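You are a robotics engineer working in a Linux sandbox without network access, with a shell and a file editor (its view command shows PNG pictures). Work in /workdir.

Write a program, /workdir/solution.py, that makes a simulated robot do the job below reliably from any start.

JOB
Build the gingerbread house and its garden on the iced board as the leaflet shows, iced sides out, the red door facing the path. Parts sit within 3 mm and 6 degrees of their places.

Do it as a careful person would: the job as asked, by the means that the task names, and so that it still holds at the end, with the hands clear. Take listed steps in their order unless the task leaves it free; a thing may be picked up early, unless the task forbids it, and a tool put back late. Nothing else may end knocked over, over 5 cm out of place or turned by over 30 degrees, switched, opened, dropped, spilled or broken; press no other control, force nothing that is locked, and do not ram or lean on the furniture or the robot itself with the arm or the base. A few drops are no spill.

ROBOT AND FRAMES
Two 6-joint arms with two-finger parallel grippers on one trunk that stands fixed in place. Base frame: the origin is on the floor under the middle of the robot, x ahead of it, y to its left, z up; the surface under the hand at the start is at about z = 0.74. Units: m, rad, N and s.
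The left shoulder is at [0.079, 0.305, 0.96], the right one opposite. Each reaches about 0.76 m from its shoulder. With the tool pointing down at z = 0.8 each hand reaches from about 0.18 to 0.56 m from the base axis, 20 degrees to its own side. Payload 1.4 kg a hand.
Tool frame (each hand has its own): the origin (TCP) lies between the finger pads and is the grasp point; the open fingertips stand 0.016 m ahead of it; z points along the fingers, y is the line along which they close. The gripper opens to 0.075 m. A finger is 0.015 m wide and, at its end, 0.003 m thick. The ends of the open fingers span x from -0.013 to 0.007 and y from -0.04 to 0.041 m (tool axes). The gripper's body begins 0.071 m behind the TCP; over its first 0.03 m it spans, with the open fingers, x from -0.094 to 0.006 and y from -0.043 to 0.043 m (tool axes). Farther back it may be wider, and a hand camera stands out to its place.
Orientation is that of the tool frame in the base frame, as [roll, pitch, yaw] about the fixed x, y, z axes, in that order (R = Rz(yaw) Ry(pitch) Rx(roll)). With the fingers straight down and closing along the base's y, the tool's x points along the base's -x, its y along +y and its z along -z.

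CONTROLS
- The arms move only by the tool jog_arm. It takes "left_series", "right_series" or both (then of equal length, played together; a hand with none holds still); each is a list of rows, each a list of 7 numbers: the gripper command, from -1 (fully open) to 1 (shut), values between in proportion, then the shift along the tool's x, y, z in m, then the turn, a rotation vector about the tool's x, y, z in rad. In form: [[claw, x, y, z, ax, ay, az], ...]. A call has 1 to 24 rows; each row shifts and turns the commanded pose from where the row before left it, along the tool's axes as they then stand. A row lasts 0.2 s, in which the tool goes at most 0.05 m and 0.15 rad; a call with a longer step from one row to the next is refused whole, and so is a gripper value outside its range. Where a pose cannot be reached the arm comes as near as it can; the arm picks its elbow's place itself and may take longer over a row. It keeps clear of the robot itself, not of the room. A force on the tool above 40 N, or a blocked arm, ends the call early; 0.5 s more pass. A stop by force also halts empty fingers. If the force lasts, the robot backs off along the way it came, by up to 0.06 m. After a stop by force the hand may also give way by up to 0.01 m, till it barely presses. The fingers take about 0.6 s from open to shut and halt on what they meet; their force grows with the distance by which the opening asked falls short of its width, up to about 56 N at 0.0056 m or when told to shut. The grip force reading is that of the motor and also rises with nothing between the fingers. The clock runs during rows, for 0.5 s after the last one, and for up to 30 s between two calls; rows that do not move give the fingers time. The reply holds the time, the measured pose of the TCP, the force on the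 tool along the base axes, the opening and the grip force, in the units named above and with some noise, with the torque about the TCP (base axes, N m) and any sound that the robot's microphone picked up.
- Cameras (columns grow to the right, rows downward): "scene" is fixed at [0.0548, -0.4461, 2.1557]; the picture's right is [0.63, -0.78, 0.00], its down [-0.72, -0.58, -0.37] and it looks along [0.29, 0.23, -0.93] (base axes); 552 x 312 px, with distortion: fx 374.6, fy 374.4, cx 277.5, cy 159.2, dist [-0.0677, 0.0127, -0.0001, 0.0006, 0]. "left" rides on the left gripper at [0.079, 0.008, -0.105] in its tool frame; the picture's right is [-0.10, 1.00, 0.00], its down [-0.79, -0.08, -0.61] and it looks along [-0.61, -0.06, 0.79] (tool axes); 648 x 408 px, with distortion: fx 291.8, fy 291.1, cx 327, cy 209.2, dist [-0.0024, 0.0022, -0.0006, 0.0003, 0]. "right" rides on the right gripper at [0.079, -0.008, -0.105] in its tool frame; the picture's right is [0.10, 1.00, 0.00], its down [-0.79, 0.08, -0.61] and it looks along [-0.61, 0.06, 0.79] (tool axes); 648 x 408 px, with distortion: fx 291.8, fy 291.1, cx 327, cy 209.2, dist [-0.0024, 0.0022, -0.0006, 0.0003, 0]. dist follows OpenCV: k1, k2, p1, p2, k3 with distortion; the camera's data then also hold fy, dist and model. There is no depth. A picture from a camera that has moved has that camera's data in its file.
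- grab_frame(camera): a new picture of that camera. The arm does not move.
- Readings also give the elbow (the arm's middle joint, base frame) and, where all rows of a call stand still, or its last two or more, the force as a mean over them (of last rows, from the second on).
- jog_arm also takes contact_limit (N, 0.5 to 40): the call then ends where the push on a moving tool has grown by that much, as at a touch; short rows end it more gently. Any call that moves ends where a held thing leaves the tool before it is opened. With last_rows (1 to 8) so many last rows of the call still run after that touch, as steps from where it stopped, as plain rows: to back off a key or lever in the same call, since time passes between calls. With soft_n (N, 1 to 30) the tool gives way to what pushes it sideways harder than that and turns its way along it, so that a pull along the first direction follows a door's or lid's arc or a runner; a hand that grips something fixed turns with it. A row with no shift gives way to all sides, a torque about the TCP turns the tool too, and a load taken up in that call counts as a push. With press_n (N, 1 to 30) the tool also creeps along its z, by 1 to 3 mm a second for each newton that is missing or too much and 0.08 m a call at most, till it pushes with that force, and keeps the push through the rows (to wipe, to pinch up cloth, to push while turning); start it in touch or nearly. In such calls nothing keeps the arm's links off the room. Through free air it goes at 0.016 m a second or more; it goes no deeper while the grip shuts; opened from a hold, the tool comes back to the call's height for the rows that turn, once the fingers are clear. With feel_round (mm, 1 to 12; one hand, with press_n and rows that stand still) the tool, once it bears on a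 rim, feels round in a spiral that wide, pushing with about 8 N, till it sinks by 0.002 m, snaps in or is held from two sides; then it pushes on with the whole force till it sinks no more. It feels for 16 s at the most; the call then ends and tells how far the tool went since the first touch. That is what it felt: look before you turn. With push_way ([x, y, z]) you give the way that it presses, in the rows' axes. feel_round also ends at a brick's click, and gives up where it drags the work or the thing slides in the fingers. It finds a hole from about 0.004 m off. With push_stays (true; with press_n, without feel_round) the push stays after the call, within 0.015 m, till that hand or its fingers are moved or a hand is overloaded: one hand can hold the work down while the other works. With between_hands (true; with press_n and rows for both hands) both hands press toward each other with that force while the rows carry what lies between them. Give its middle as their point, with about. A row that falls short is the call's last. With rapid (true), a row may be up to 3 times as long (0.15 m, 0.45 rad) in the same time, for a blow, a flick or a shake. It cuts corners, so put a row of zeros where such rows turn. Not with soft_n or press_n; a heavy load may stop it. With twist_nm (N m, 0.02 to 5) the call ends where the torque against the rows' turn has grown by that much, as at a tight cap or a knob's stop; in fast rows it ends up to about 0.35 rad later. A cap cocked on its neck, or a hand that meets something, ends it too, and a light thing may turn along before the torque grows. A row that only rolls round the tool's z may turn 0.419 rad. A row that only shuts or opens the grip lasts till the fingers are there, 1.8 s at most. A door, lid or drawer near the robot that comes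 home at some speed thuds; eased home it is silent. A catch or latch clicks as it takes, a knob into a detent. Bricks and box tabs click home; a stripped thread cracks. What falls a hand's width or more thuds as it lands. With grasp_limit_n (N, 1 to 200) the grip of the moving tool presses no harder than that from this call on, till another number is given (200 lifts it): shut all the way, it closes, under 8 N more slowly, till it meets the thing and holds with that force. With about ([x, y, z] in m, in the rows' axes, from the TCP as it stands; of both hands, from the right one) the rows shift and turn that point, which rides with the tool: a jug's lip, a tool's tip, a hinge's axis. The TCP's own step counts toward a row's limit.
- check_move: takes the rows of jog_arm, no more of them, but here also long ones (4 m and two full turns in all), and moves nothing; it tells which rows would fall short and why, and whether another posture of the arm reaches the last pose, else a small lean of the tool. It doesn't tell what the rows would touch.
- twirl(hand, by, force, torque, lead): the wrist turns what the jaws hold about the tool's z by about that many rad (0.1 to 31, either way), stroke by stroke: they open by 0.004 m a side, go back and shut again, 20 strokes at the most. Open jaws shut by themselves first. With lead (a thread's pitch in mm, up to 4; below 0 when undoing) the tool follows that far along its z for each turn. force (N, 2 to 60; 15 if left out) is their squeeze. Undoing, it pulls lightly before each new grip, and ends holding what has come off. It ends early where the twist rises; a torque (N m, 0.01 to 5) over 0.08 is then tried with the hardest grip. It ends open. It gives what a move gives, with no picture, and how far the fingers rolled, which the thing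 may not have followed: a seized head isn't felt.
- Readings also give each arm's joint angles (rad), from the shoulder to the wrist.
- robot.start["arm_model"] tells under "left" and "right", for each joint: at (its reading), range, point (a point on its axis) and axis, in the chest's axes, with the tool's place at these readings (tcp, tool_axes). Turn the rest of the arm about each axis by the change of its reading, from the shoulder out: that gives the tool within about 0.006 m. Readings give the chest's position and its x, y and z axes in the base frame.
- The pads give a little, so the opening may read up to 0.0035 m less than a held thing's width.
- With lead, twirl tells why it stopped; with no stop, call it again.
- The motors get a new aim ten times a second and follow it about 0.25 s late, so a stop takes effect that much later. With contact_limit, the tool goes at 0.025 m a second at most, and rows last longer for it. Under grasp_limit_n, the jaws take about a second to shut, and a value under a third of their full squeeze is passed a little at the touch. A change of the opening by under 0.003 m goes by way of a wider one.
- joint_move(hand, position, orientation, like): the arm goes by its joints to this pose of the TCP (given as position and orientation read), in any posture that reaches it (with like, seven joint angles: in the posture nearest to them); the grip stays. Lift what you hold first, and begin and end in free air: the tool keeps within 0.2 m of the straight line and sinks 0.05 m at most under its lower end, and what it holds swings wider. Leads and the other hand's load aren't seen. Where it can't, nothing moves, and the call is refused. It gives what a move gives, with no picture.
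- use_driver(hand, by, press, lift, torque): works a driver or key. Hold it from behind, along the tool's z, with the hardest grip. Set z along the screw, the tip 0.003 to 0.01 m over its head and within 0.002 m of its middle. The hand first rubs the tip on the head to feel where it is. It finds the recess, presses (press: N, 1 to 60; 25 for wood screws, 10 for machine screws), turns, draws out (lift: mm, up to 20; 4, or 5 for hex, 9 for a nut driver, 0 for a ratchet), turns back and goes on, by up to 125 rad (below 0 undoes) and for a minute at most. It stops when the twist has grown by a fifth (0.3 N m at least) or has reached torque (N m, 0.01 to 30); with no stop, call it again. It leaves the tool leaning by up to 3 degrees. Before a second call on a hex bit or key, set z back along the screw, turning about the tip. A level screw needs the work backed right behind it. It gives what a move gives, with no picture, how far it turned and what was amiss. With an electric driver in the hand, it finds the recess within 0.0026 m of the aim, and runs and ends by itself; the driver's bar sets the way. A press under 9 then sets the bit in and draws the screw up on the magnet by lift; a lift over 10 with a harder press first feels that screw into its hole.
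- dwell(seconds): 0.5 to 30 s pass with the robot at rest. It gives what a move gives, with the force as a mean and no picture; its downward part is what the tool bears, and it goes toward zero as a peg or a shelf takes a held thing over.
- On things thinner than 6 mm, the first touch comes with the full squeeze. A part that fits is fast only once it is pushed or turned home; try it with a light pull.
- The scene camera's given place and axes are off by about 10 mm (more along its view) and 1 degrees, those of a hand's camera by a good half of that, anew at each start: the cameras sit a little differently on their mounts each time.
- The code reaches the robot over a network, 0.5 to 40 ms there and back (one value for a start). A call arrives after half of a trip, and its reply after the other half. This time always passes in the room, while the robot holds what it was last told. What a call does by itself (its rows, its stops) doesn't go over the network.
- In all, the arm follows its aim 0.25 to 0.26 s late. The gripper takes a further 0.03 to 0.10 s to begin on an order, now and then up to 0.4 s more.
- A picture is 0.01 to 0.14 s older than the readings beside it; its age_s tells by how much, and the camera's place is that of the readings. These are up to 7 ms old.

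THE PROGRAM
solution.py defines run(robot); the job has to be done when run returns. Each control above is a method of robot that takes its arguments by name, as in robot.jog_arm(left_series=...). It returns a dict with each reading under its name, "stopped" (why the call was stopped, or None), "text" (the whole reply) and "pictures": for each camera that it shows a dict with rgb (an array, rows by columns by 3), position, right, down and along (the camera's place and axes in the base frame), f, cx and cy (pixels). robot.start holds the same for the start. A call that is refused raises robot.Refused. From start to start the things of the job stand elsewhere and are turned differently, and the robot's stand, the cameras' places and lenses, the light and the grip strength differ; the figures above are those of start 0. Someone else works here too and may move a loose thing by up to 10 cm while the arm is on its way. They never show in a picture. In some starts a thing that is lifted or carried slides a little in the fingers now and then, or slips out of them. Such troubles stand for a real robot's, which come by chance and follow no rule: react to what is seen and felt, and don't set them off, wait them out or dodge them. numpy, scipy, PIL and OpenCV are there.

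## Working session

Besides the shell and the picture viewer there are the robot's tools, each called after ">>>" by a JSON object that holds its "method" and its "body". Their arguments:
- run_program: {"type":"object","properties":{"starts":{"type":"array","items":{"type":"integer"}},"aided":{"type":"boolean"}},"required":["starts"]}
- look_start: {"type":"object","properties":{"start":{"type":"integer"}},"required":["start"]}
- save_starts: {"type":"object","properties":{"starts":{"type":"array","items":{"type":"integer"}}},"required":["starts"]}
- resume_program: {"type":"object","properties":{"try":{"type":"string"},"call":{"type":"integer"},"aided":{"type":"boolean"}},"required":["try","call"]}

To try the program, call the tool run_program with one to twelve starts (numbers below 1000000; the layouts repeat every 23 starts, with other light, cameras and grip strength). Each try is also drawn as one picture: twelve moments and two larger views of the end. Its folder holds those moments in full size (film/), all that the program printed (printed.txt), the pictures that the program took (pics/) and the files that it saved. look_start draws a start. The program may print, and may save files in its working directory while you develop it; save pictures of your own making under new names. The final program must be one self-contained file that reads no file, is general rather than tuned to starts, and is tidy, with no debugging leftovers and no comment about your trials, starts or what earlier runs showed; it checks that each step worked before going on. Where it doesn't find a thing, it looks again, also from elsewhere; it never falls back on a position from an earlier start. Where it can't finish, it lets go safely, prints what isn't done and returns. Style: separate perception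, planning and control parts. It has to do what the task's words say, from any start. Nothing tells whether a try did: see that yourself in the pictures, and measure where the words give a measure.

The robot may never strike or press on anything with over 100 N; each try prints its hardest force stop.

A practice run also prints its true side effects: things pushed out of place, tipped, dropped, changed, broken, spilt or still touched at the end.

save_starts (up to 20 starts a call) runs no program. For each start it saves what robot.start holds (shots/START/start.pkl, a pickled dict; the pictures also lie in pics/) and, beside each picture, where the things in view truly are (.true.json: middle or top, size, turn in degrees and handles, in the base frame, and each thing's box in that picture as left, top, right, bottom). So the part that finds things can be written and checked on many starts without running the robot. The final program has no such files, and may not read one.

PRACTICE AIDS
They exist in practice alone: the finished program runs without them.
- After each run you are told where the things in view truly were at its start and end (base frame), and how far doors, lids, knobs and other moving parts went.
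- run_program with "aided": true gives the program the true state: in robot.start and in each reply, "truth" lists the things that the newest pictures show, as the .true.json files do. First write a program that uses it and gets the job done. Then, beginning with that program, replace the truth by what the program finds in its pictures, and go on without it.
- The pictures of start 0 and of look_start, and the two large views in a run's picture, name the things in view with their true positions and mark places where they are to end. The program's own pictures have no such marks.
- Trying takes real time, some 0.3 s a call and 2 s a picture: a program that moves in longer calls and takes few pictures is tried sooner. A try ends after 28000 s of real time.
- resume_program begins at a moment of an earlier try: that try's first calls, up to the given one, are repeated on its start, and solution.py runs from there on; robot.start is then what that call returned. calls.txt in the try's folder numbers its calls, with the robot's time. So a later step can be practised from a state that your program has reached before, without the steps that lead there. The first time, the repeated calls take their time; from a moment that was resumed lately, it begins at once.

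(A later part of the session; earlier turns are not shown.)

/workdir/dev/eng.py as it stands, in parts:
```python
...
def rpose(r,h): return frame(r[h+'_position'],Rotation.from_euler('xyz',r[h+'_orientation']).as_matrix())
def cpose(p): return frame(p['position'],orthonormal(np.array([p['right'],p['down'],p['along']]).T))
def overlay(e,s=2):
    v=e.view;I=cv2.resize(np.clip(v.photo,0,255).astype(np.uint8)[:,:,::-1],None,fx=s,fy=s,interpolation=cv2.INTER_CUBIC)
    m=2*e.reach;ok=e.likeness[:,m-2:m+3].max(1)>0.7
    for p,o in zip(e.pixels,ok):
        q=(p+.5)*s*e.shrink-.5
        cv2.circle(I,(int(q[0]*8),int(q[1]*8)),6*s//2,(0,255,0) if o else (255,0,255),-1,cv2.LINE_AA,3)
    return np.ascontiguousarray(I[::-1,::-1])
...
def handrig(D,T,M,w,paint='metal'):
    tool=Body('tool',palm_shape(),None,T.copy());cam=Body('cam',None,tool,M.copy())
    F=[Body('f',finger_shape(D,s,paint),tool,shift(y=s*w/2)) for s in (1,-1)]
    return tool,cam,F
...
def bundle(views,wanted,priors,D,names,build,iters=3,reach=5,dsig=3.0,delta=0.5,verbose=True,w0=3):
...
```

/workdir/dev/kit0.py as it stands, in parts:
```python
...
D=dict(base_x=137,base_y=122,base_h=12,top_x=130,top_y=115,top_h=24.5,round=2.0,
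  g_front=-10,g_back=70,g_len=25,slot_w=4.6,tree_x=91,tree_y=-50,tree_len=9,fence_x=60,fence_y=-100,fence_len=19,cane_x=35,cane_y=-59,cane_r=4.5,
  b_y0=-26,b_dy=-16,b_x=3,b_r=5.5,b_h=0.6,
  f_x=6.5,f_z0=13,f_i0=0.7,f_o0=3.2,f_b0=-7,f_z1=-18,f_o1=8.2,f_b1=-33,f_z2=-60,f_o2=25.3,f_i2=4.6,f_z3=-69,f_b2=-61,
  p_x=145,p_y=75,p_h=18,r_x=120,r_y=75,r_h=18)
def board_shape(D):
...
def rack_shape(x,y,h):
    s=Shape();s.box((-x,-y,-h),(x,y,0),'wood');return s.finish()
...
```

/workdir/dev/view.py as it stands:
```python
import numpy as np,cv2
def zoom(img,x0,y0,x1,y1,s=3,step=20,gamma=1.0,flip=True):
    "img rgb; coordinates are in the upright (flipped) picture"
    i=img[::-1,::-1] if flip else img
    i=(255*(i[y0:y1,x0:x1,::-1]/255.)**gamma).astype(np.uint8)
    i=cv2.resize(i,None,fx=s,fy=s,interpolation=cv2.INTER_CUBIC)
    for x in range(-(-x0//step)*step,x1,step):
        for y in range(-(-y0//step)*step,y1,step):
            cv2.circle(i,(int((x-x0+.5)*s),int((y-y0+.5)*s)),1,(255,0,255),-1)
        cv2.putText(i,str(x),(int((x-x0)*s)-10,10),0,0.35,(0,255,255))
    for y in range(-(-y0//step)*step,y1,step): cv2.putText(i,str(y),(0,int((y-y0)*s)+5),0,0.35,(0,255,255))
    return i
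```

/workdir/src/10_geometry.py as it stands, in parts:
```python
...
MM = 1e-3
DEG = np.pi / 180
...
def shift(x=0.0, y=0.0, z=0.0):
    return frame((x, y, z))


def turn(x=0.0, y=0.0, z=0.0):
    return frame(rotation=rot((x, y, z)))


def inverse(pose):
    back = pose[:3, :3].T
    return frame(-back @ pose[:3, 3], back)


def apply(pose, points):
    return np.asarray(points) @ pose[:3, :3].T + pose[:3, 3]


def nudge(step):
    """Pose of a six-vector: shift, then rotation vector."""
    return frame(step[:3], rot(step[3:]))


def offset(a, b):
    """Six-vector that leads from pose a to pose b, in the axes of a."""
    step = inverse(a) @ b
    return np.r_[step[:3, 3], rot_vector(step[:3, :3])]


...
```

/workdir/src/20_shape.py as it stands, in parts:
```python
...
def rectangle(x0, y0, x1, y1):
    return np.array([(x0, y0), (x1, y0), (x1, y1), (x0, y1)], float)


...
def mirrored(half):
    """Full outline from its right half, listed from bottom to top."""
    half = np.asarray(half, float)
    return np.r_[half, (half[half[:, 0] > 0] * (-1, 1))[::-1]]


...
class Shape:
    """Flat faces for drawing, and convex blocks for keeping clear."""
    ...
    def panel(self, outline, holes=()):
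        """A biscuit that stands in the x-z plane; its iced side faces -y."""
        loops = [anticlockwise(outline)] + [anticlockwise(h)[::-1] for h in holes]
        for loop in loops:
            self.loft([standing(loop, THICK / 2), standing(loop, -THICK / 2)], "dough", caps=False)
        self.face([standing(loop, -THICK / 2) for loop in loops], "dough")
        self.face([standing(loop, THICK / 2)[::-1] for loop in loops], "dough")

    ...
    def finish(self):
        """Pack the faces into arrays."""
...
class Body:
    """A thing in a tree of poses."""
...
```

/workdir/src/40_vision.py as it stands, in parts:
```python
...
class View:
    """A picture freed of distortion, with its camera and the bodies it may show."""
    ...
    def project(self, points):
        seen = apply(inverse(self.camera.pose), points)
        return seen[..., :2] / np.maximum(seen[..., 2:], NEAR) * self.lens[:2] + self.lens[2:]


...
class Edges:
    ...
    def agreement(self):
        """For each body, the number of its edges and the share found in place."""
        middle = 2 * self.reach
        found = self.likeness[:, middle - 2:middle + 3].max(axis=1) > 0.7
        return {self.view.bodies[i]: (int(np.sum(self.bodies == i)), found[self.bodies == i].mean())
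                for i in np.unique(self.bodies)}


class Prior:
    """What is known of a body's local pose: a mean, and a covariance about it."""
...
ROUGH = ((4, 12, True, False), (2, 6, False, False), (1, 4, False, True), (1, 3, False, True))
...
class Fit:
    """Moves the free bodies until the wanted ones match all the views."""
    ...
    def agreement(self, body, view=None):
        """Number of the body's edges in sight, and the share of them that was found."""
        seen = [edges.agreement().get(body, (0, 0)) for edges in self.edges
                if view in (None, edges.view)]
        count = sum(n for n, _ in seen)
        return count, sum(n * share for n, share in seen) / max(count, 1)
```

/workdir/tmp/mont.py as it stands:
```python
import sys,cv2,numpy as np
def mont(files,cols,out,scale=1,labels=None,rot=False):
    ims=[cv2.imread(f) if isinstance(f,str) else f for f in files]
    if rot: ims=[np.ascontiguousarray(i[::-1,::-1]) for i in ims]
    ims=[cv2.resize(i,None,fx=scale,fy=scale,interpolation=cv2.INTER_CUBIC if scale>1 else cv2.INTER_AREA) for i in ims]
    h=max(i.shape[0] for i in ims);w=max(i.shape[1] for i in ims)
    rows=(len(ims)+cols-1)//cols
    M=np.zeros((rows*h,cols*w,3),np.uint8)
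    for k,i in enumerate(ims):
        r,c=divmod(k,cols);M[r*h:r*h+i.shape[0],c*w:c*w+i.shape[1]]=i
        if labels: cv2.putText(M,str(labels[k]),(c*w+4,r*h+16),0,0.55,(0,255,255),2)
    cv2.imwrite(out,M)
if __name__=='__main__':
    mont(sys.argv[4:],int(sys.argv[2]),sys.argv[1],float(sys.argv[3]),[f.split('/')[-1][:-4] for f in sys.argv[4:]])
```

View /workdir/tmp/a.png

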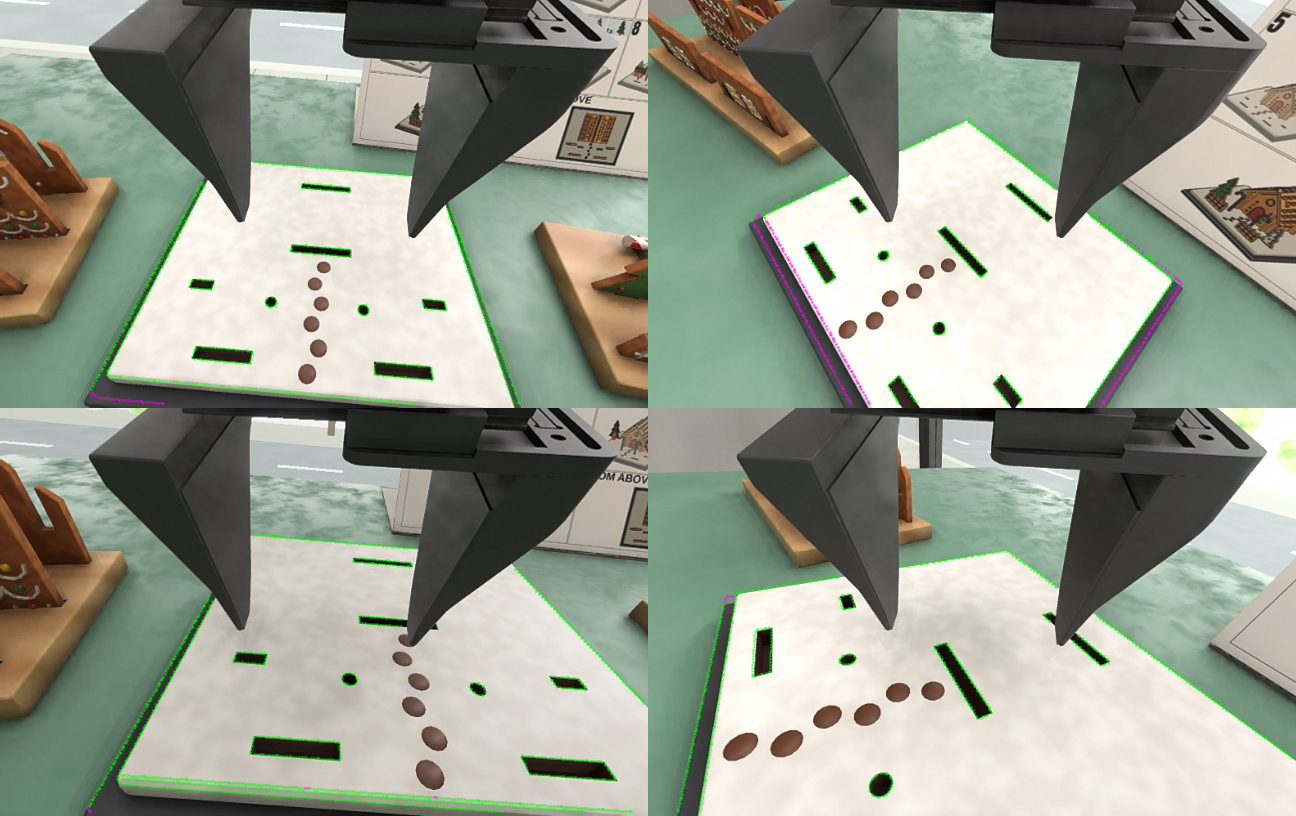

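```bash
cd /workdir; cat > tmp/t.py <<'E'
exec(open('/workdir/dev/eng.py').read())
from view import zoom
log,pics=pickle.load(open('runs/006_start2/log.pkl','rb'))
D.update(base_h=12, top_x=128.5, top_y=112.5, top_h=24, round=1.5, g_front=-5.59, g_back=77.83, g_len=26.67, slot_w=3.94, tree_x=91.63, tree_y=-47.30, tree_len=8.79, fence_x=60.36, fence_y=-96.27, fence_len=19.24, cane_x=35.37, cane_y=-56.58, cane_r=4.24, b_y0=-23.00, b_dy=-16.00, b_x=3.00, b_r=5.50, b_h=0.4)
board=Body('board',board_shape(D),None,shift(.505,-.1,.7645)@turn(z=-np.pi/2))
e=pics[0];M=inverse(rpose(e['r'],'right'))@cpose(e['pic'])@nudge(np.array([-0.4,2,1.6,8,15,-19])*1e-3)
V=[];pri={}
for k in range(12):
    e=pics[k];T=rpose(e['r'],'right')
    tool,cam,F=handrig(D,T,M,0.075,'hidden')
    v=View(e['pic'],cam,[board,tool]+F)
    p={tool:Prior(T,[.007]*3+[.06]*3)}
    f=Fit([v],[board],p,ROUGH)
    V.append(v);pri.update(p)
def build(D): board.shape=board_shape(D)
names='base_h top_x top_y top_h g_front g_back g_len slot_w tree_x tree_y tree_len fence_x fence_y fence_len cane_x cane_y cane_r b_y0 b_dy b_x b_r'.split()
E=bundle(V,[board],pri,D,names,build,4,7)
for v in V: print(offset(pri[v.camera.parent].mean,v.camera.parent.local)*1e3)
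a=overlay(E[2],3)[450:1000,250:1750];b=overlay(E[5],3)[850:1224,200:1700]
cv2.imwrite('tmp/a.png',np.vstack([a,b]))
E
time python3 tmp/t.py
```

```text
it 0 n 10445 inl 0.77 rms 0.332
it 1 n 10895 inl 0.82 rms 0.279
it 2 n 10982 inl 0.87 rms 0.236
it 3 n 10859 inl 0.90 rms 0.223
base_h=14.98(0.10), top_x=126.30(0.04), top_y=111.01(0.04), top_h=26.90(0.10), g_front=-4.74(0.04), g_back=76.47(0.05), g_len=25.99(0.04), slot_w=3.84(0.01), tree_x=89.35(0.05), tree_y=-45.40(0.04), tree_len=8.57(0.04), fence_x=58.92(0.04), fence_y=-93.11(0.04), fence_len=18.74(0.04), cane_x=34.54(0.04), cane_y=-54.55(0.05), cane_r=4.15(0.03), b_y0=-21.07(0.04), b_dy=-15.73(0.01), b_x=3.05(0.01), b_r=5.85(0.01)
[ -0.63   2.86   5.22  54.8  -59.08  57.1 ]
[ -1.81   4.     5.38  68.84 -44.28  55.23]
[ -2.21   2.92   4.79  73.87 -15.63  55.47]
[-0.97  0.7   2.86 63.17 20.46 59.64]
[ -0.91   2.97   7.5   28.28 -76.65  59.15]
[ -0.93   3.04   6.11  49.32 -62.89  58.99]
[-1.12  3.35  6.04 71.87 -1.19 49.92]
[  2.14   3.25   4.3   57.42 -57.25  52.68]
[ 0.22  2.5   4.86 67.48  6.57 48.43]
[ -1.84   2.12   5.19  52.06 -55.19  56.53]
[-1.17  2.99  5.76 68.65  6.76 49.8 ]
[-2.53  3.    5.71 65.72  8.16 48.55]
real	0m34.193s
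user	0m33.971s
sys	0m1.811s
```

View /workdir/tmp/a.png

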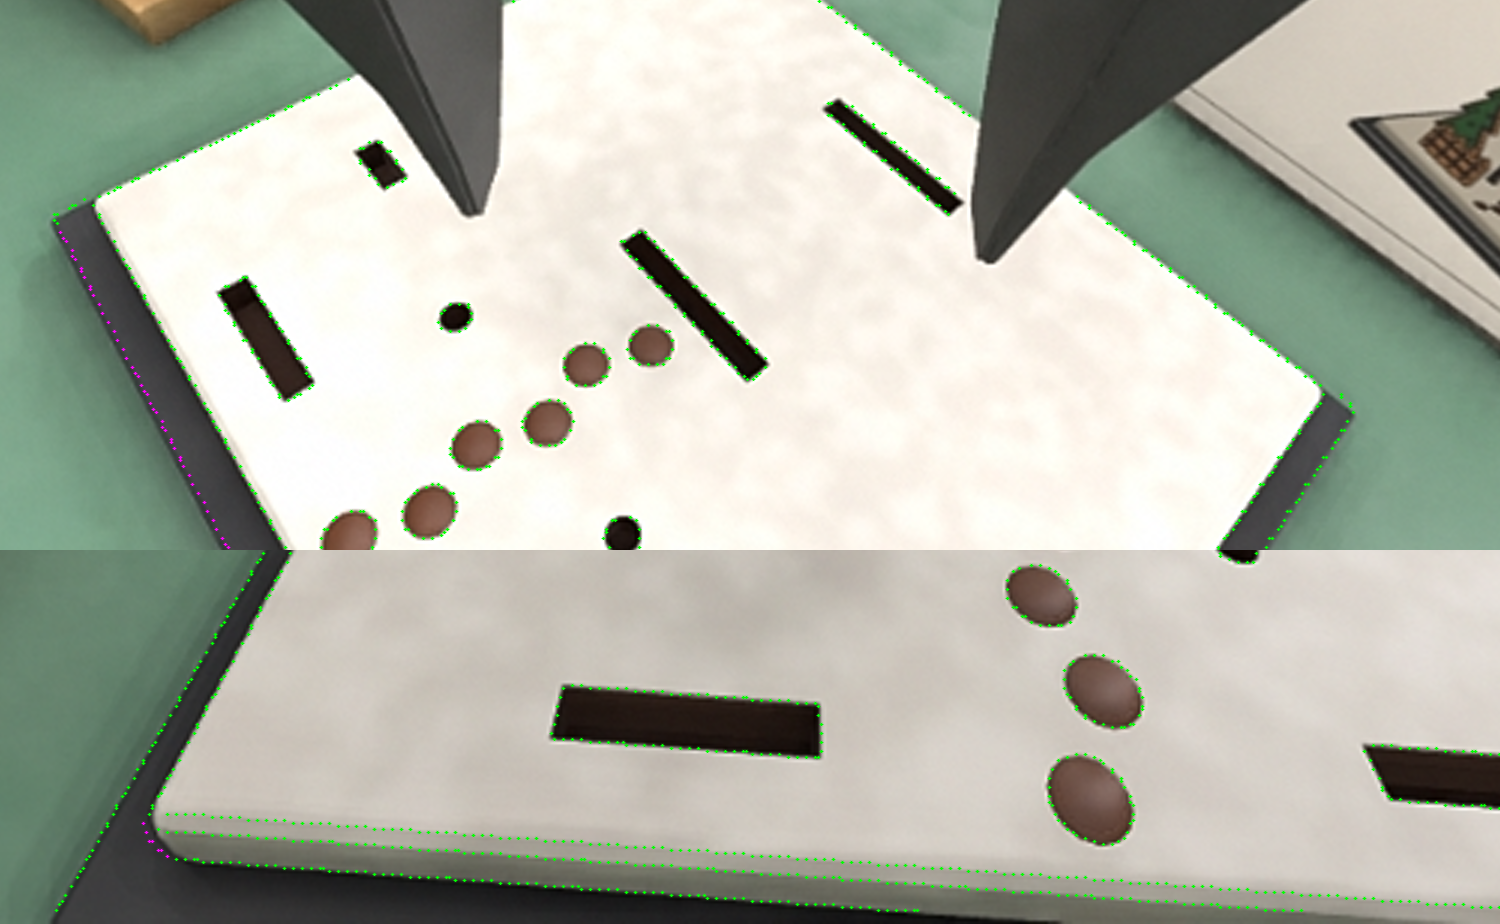

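```bash
cd /workdir; cat > tmp/t.py <<'E'
exec(open('/workdir/dev/eng.py').read())
log,pics=pickle.load(open('runs/006_start2/log.pkl','rb'))
D.update(base_h=14, top_x=128.5, top_y=112.9, top_h=25, round=1.5, g_front=-5, g_back=77.6, g_len=26.5, slot_w=3.94, tree_x=91, tree_y=-46.3, tree_len=8.79, fence_x=60, fence_y=-95, fence_len=19.1, cane_x=35, cane_y=-55.6, cane_r=4.24, b_y0=-21.4, b_dy=-16.00, b_x=3.00, b_r=6, b_h=0.4,df=0,dfy=0,dcx=0,dcy=0)
board=Body('board',board_shape(D),None,shift(.505,-.1,.7645)@turn(z=-np.pi/2))
e=pics[0];M=inverse(rpose(e['r'],'right'))@cpose(e['pic'])@nudge(np.array([-0.4,2,1.6,8,15,-19])*1e-3)
V=[];pri={}
for k in range(12):
    e=pics[k];T=rpose(e['r'],'right')
    tool,cam,F=handrig(D,T,M,0.075,'hidden')
    v=View(e['pic'],cam,[board,tool]+F)
    p={tool:Prior(T,[.007]*3+[.06]*3)}
    f=Fit([v],[board],p,ROUGH)
    V.append(v);pri.update(p)
L0=V[0].lens.copy()
def build(D):
    board.shape=board_shape(D)
    for v in V: v.lens=L0+[D['df'],D['df']+D['dfy'],D['dcx'],D['dcy']]
names='base_x base_y base_h top_x top_y top_h g_front g_back g_len slot_w tree_x tree_y tree_len fence_y fence_len cane_x cane_y cane_r b_y0 b_dy b_x b_r'.split()
E=bundle(V,[board],pri,D,names,build,3,5)
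E=bundle(V,[board],pri,D,names+['df','dfy','dcx','dcy'],build,3,4)
for v in V: print(offset(pri[v.camera.parent].mean,v.camera.parent.local)*1e3)
E
time python3 tmp/t.py
```

```text
it 0 n 10775 inl 0.93 rms 0.190
it 1 n 11035 inl 0.95 rms 0.219
it 2 n 10943 inl 0.94 rms 0.209
base_x=140.24(0.07), base_y=125.26(0.06), base_h=12.02(0.11), top_x=128.43(0.05), top_y=112.94(0.05), top_h=25.76(0.09), g_front=-4.84(0.04), g_back=77.81(0.05), g_len=26.45(0.04), slot_w=3.90(0.01), tree_x=90.91(0.05), tree_y=-46.22(0.05), tree_len=8.71(0.04), fence_y=-94.76(0.05), fence_len=19.09(0.04), cane_x=35.15(0.04), cane_y=-55.50(0.05), cane_r=4.22(0.03), b_y0=-21.54(0.05), b_dy=-16.00(0.01), b_x=3.10(0.01), b_r=5.94(0.01)
it 0 n 10924 inl 0.95 rms 0.193
it 1 n 10880 inl 0.95 rms 0.187
it 2 n 10880 inl 0.95 rms 0.184
base_x=140.65(0.07), base_y=125.53(0.06), base_h=11.60(0.10), top_x=128.42(0.05), top_y=112.99(0.05), top_h=26.13(0.09), g_front=-4.88(0.04), g_back=77.81(0.05), g_len=26.46(0.04), slot_w=3.90(0.01), tree_x=90.92(0.05), tree_y=-46.25(0.05), tree_len=8.72(0.04), fence_y=-94.81(0.05), fence_len=19.08(0.04), cane_x=35.16(0.04), cane_y=-55.54(0.05), cane_r=4.23(0.03), b_y0=-21.59(0.05), b_dy=-16.00(0.01), b_x=3.10(0.01), b_r=5.94(0.01), df=0.61(0.07), dfy=0.14(0.08), dcx=-0.38(0.10), dcy=-0.20(0.15)
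[  2.29   2.72   1.25  55.09 -59.81  56.82]
[  0.79   4.13   1.69  70.72 -45.91  55.66]
[  0.42   2.99   0.65  75.53 -17.22  55.75]
[ 1.53  0.33 -1.32 62.03 20.4  59.97]
[  1.71   2.62   3.93  27.73 -76.69  59.29]
[  1.56   3.79   3.41  50.22 -63.65  59.39]
[ 0.07  4.67  3.48 73.12 -1.33 50.13]
[  2.47   2.07   2.28  54.42 -53.27  52.16]
[ 2.85  2.95  1.64 69.11  6.96 49.79]
[ -0.39   2.07   2.3   54.03 -56.58  57.63]
[ 0.22  2.94  2.97 68.85  7.05 49.64]
[-1.69  2.12  2.89 66.45  8.63 49.39]
real	0m56.903s
user	0m54.337s
sys	0m4.170s
```

```bash
cd /workdir; cat >> dev/eng.py <<'E'
def ortho(v,body,x0,x1,z0,z1,y=-3.5,s=8,grid=10,gamma=0.75):
    X,Z=np.meshgrid(np.arange(x0,x1,1/s),np.arange(z1,z0,-1/s))
    uv=v.project(apply(body.pose,np.stack([X,X*0+y,Z],-1)*MM)).astype(np.float32)
    I=cv2.remap(v.photo,uv,None,cv2.INTER_CUBIC)
    I=(255*(np.clip(I,0,255)/255)**gamma).astype(np.uint8)[:,:,::-1].copy()
    for x in range(-(-x0//grid)*grid,x1,grid):
        for z in range(-(-z0//grid)*grid,z1+1,grid): cv2.circle(I,(int((x-x0)*s),int((z1-z)*s)),1,(255,255,0),-1)
        cv2.putText(I,str(x),(int((x-x0)*s)-10,10),0,0.35,(0,255,255))
    for z in range(-(-z0//grid)*grid,z1,grid): cv2.putText(I,str(z),(0,int((z1-z)*s)+4),0,0.35,(0,255,255))
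    return I
def plain(outline,holes=()):
    s=Shape();s.panel(outline,holes);return s.finish()
def rackpose(x,y,yaw,h=0.758): return shift(x,y,h)@turn(z=yaw*DEG)
E
cat > tmp/t.py <<'E'
exec(open('/workdir/dev/eng.py').read())
log,pics=pickle.load(open('runs/006_start2/log.pkl','rb'))
rack=Body('rack',rack_shape(120,75,18),None,rackpose(.478,-.435,-98))
B=lambda n,sh,x,y:Body(n,sh,rack,shift(x*MM,y*MM,0))
tree=lambda w,h:plain(mirrored([(7,-11),(7,0),(w,0),(0,h)]))
fence=plain(rectangle(-30,0,30,30))
P=[B('tall',tree(26,78),-78,2),B('small',tree(21,58),-4,2),B('f1',fence,-80,-52),B('f2',fence,-2,-52)]
e=pics[0];M=inverse(rpose(e['r'],'right'))@cpose(e['pic'])@nudge(np.array([-0.4,2,1.6,8,15,-19])*1e-3)
V={}
for k in (13,16,19,22,25):
    e=pics[k];T=rpose(e['r'],'right')@nudge(np.array([2,2,2,55,-60,55])*1e-3)
    tool,cam,F=handrig(D,T,M,0.075,'hidden')
    v=View(e['pic'],cam,[rack,tool]+F+P)
    p={tool:Prior(T,[.004]*3+[.03]*3)}
    f=Fit([v],[rack]+P,p,ROUGH);print(k,offset(T,tool.local)*1e3,f.agreement(rack));V[k]=v
cane=Body('c',None,rack,shift(.052,-.052,0));stick=Body('c',None,rack,shift(0,.052,0))
a=np.hstack([ortho(V[16],P[0],-35,35,-10,85),ortho(V[19],P[1],-30,30,-10,85),ortho(V[19],cane,-15,35,-10,85,0)])
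b=np.hstack([ortho(V[19],P[3],-35,35,-8,42),ortho(V[25],stick,-65,65,-10,40,0)[:, :880]])
cv2.imwrite('tmp/a.png',np.vstack([a,b]))
E
time python3 tmp/t.py
```

```text
13 [-5.68 -0.68 -1.1   0.13 36.76  8.67] (551, np.float64(0.4591651542649728))
16 [-4.25  0.24 -0.64  7.09 18.8  16.29] (298, np.float64(0.24496644295302014))
19 [-2.76  0.04  1.12  9.83 35.34  9.14] (293, np.float64(0.3720136518771331))
22 [-3.41 -0.58 -0.32  5.37 55.61  8.39] (542, np.float64(0.47232472324723246))
25 [-5.8  -2.94  2.98  4.41 43.22  1.88] (251, np.float64(0.1593625498007968))
real	0m1.010s
user	0m1.078s
sys	0m0.144s
```

View /workdir/tmp/a.png

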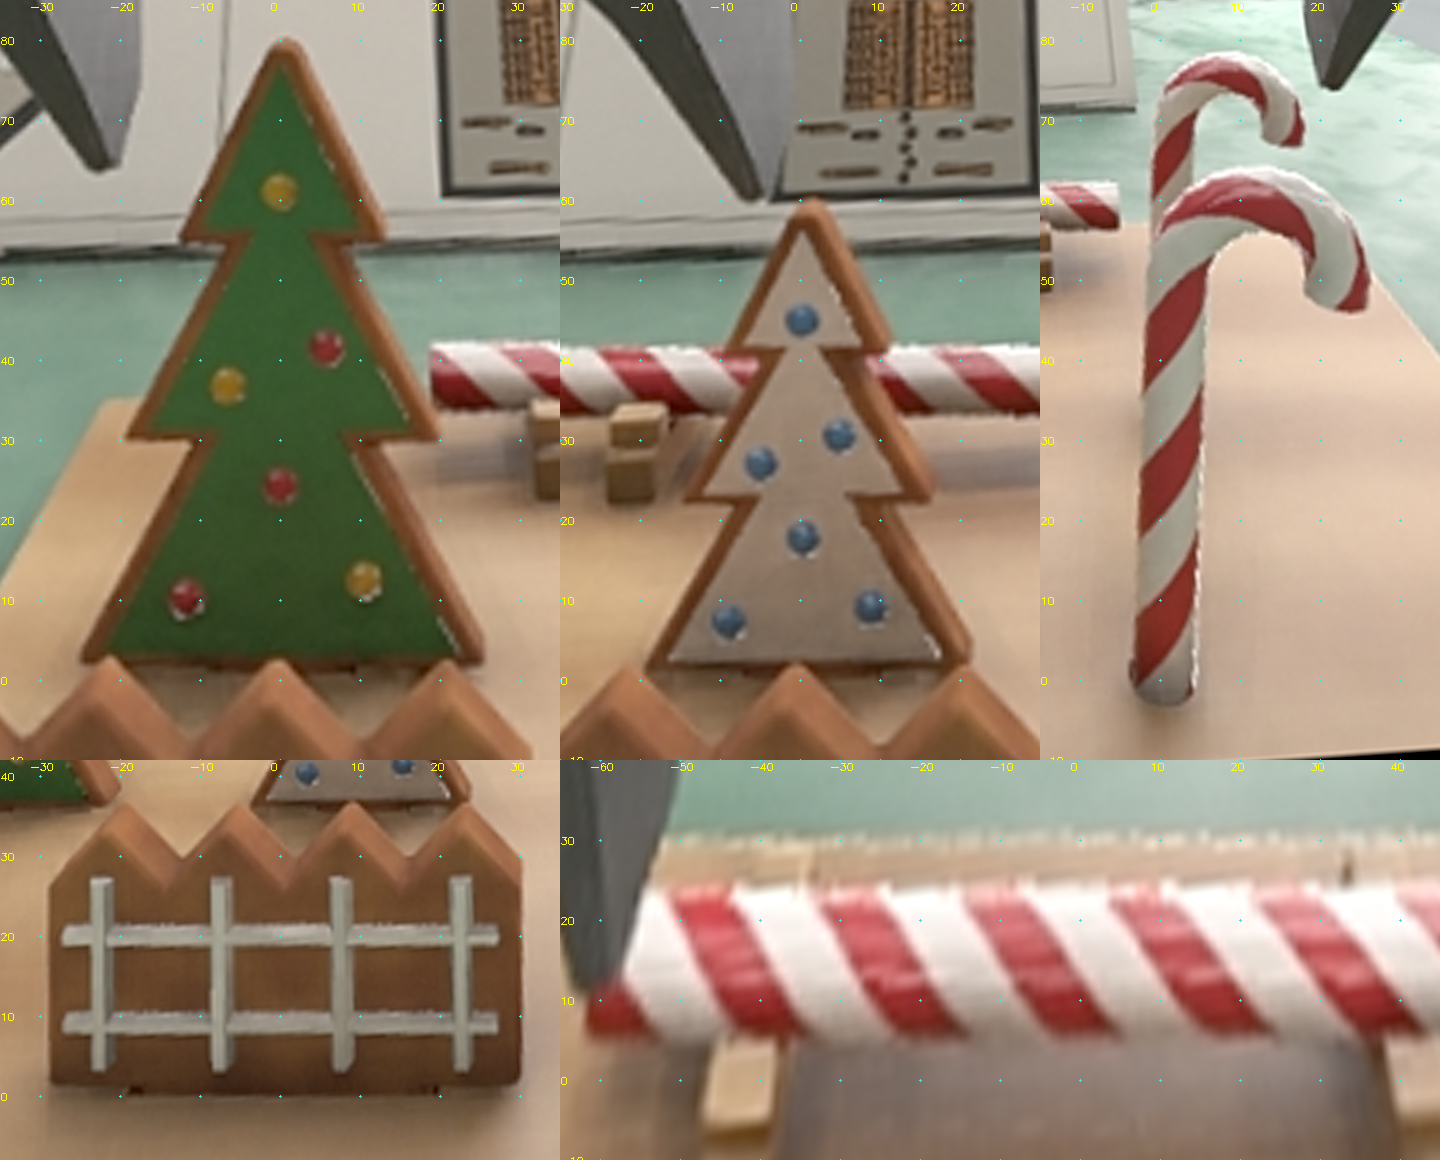

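```bash
cd /workdir; cat > tmp/t.py <<'E'
exec(open('/workdir/dev/eng.py').read())
pics=[r['pictures']['left'] for r in pickle.load(open('runs/005_start2/log.pkl','rb')) if 'left' in r['pictures']]
rack=Body('rack',rack_shape(145,75,18),None,rackpose(.475,.254,-79))
B=lambda n,sh,x,y:Body(n,sh,rack,shift(x*MM,y*MM,0))
gab=plain(mirrored([(25,-11),(25,0),(58,0),(58,50),(50,56),(50,30),(42,30),(42,66),(30,78),(36,86),(27,95),(20,88),(0,108)]))
wall=plain(rectangle(-56,-12,56,46));roof=plain(rectangle(-62,-12,62,76))
P=[B('door',gab,-71,54),B('win',gab,71,54),B('w1',wall,-71,-54),B('w2',wall,71,-54),B('r1',roof,-71,0),B('r2',roof,71,0)]
st=pickle.load(open('shots/2/start.pkl','rb'));M0=inverse(rpose(st,'left'))@cpose(st['pictures']['left'])
V={};O=[]
for k in (19,0,2,4,7,9,11,6,13):
    p=pics[k];T=cpose(p)@inverse(M0)
    tool,cam,F=handrig(D,T,M0,0.075,'hidden')
    v=View(p,cam,[rack,tool]+F+P)
    pr={tool:Prior(T,[.005]*3+[.04]*3)}
    f=Fit([v],[rack]+P,pr,ROUGH);print(k,offset(T,tool.local)*1e3,f.agreement(rack));V[k]=v;O.append(overlay(f.edges[0],1))
s=6
a=np.hstack([ortho(V[4],P[0],-65,65,-10,115,s=s),ortho(V[11],P[1],-65,65,-10,115,s=s)])
b=np.hstack([ortho(V[0],P[2],-65,65,-10,80,s=s),ortho(V[9],P[5],-65,65,-10,80,s=s)])
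cv2.imwrite('tmp/a.png',np.vstack([a,b]))
mont(O,3,'tmp/b.png',0.7)
E
time python3 tmp/t.py
```

```text
19 [  1.13   3.09  -3.18 -19.73 -34.45 -66.91] (433, np.float64(0.5496535796766744))
0 [ -0.67   3.16  -3.44 -15.06 -27.87 -65.63] (489, np.float64(0.6175869120654397))
2 [  0.95   2.32  -3.29 -22.96 -30.15 -65.63] (129, np.float64(0.49612403100775193))
4 [  0.22   1.58  -3.62 -24.49 -16.   -66.66] (87, np.float64(0.5402298850574713))
7 [  0.5    2.38  -4.02 -17.59 -30.32 -65.1 ] (501, np.float64(0.6287425149700598))
9 [  2.39  -0.86  -3.64 -24.67 -33.35 -62.26] (139, np.float64(0.4676258992805755))
11 [  2.11  -1.15  -3.8  -22.33 -18.35 -60.74] (103, np.float64(0.1650485436893204))
6 [  0.     2.52  -4.38 -17.99 -19.7  -67.61] (9, np.float64(0.8888888888888888))
13 [  0.4    5.99  -4.88  42.34  -0.3  -51.72] (9, np.float64(0.0))
real	0m1.666s
user	0m1.713s
sys	0m0.211s
```

View /workdir/tmp/a.png

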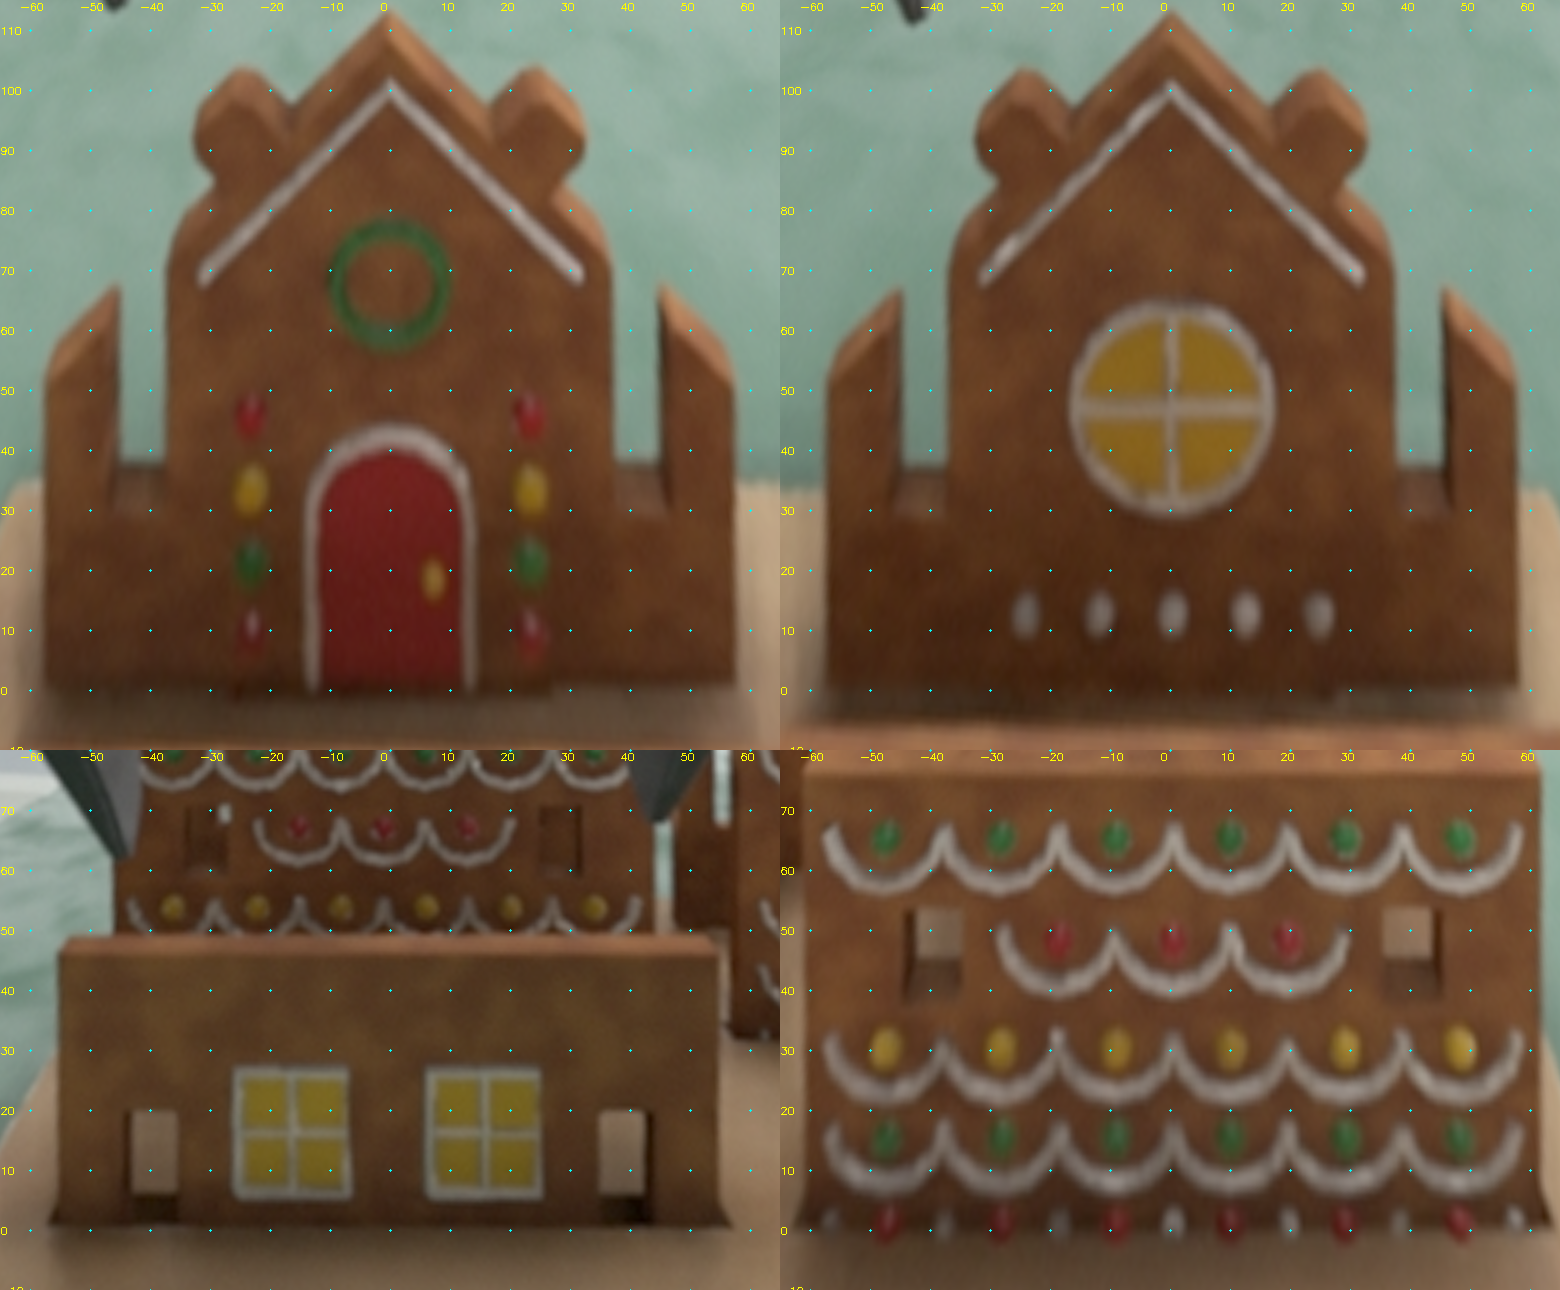

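```bash
cd /workdir; ls -la . dev src runs tmp | head -150; wc -l src/* dev/*.py
```

```text
.:
total 44
drwxr-xr-x  9 agent agent 4096 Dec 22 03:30 .
drwxr-xr-x 22 root  root  4096 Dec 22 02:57 ..
drwxr-xr-x  2 agent agent 4096 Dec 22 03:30 dev
drwxr-xr-x  2 agent agent 4096 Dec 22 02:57 pics
drwxr-xr-x  6 agent agent 4096 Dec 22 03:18 runs
drwxr-xr-x 25 agent agent 4096 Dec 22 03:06 shots
-rw-r--r--  1 agent agent 7540 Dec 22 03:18 solution.py
drwxr-xr-x  2 agent agent 4096 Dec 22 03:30 src
drwxr-xr-x  3 agent agent 4096 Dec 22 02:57 start0
drwxr-xr-x  2 agent agent 4096 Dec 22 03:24 tmp

dev:
total 44
drwxr-xr-x 2 agent agent 4096 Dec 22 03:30 .
drwxr-xr-x 9 agent agent 4096 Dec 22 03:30 ..
-rw-r--r-- 1 agent agent 3902 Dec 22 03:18 base.py
-rw-r--r-- 1 agent agent 4592 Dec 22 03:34 eng.py
-rw-r--r-- 1 agent agent 1020 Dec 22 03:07 ex1.py
-rw-r--r-- 1 agent agent 2674 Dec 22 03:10 ex2.py
-rw-r--r-- 1 agent agent 3638 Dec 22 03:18 ex3.py
-rw-r--r-- 1 agent agent 2067 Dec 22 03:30 kit0.py
-rw-r--r-- 1 agent agent 1171 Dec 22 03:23 plot.py
-rw-r--r-- 1 agent agent  681 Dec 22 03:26 view.py

runs:
total 24
drwxr-xr-x 6 agent agent 4096 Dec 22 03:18 .
drwxr-xr-x 9 agent agent 4096 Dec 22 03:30 ..
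drwxr-xr-x 3 agent agent 4096 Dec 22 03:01 002_start1
drwxr-xr-x 4 agent agent 4096 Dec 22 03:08 004_start2
drwxr-xr-x 4 agent agent 4096 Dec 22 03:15 005_start2
drwxr-xr-x 4 agent agent 4096 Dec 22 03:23 006_start2

src:
total 40
drwxr-xr-x 2 agent agent  4096 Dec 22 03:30 .
drwxr-xr-x 9 agent agent  4096 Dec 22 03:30 ..
-rw-r--r-- 1 agent agent  1504 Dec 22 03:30 10_geometry.py
-rw-r--r-- 1 agent agent  5599 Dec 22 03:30 20_shape.py
-rw-r--r-- 1 agent agent 16816 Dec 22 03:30 40_vision.py

tmp:
total 3780
drwxr-xr-x 2 agent agent    4096 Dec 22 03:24 .
drwxr-xr-x 9 agent agent    4096 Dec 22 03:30 ..
-rw-r--r-- 1 agent agent 1824896 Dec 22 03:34 a.png
-rw-r--r-- 1 agent agent 1710177 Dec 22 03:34 b.png
-rw-r--r-- 1 agent agent    1112 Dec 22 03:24 bb.py
-rw-r--r-- 1 agent agent  309835 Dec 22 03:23 c.png
-rw-r--r-- 1 agent agent     830 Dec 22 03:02 mont.py
-rw-r--r-- 1 agent agent    1275 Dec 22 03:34 t.py
   72 src/10_geometry.py
  139 src/20_shape.py
  331 src/40_vision.py
   89 dev/base.py
   77 dev/eng.py
   25 dev/ex1.py
   52 dev/ex2.py
   70 dev/ex3.py
   33 dev/kit0.py
   19 dev/plot.py
   12 dev/view.py
  919 total
```

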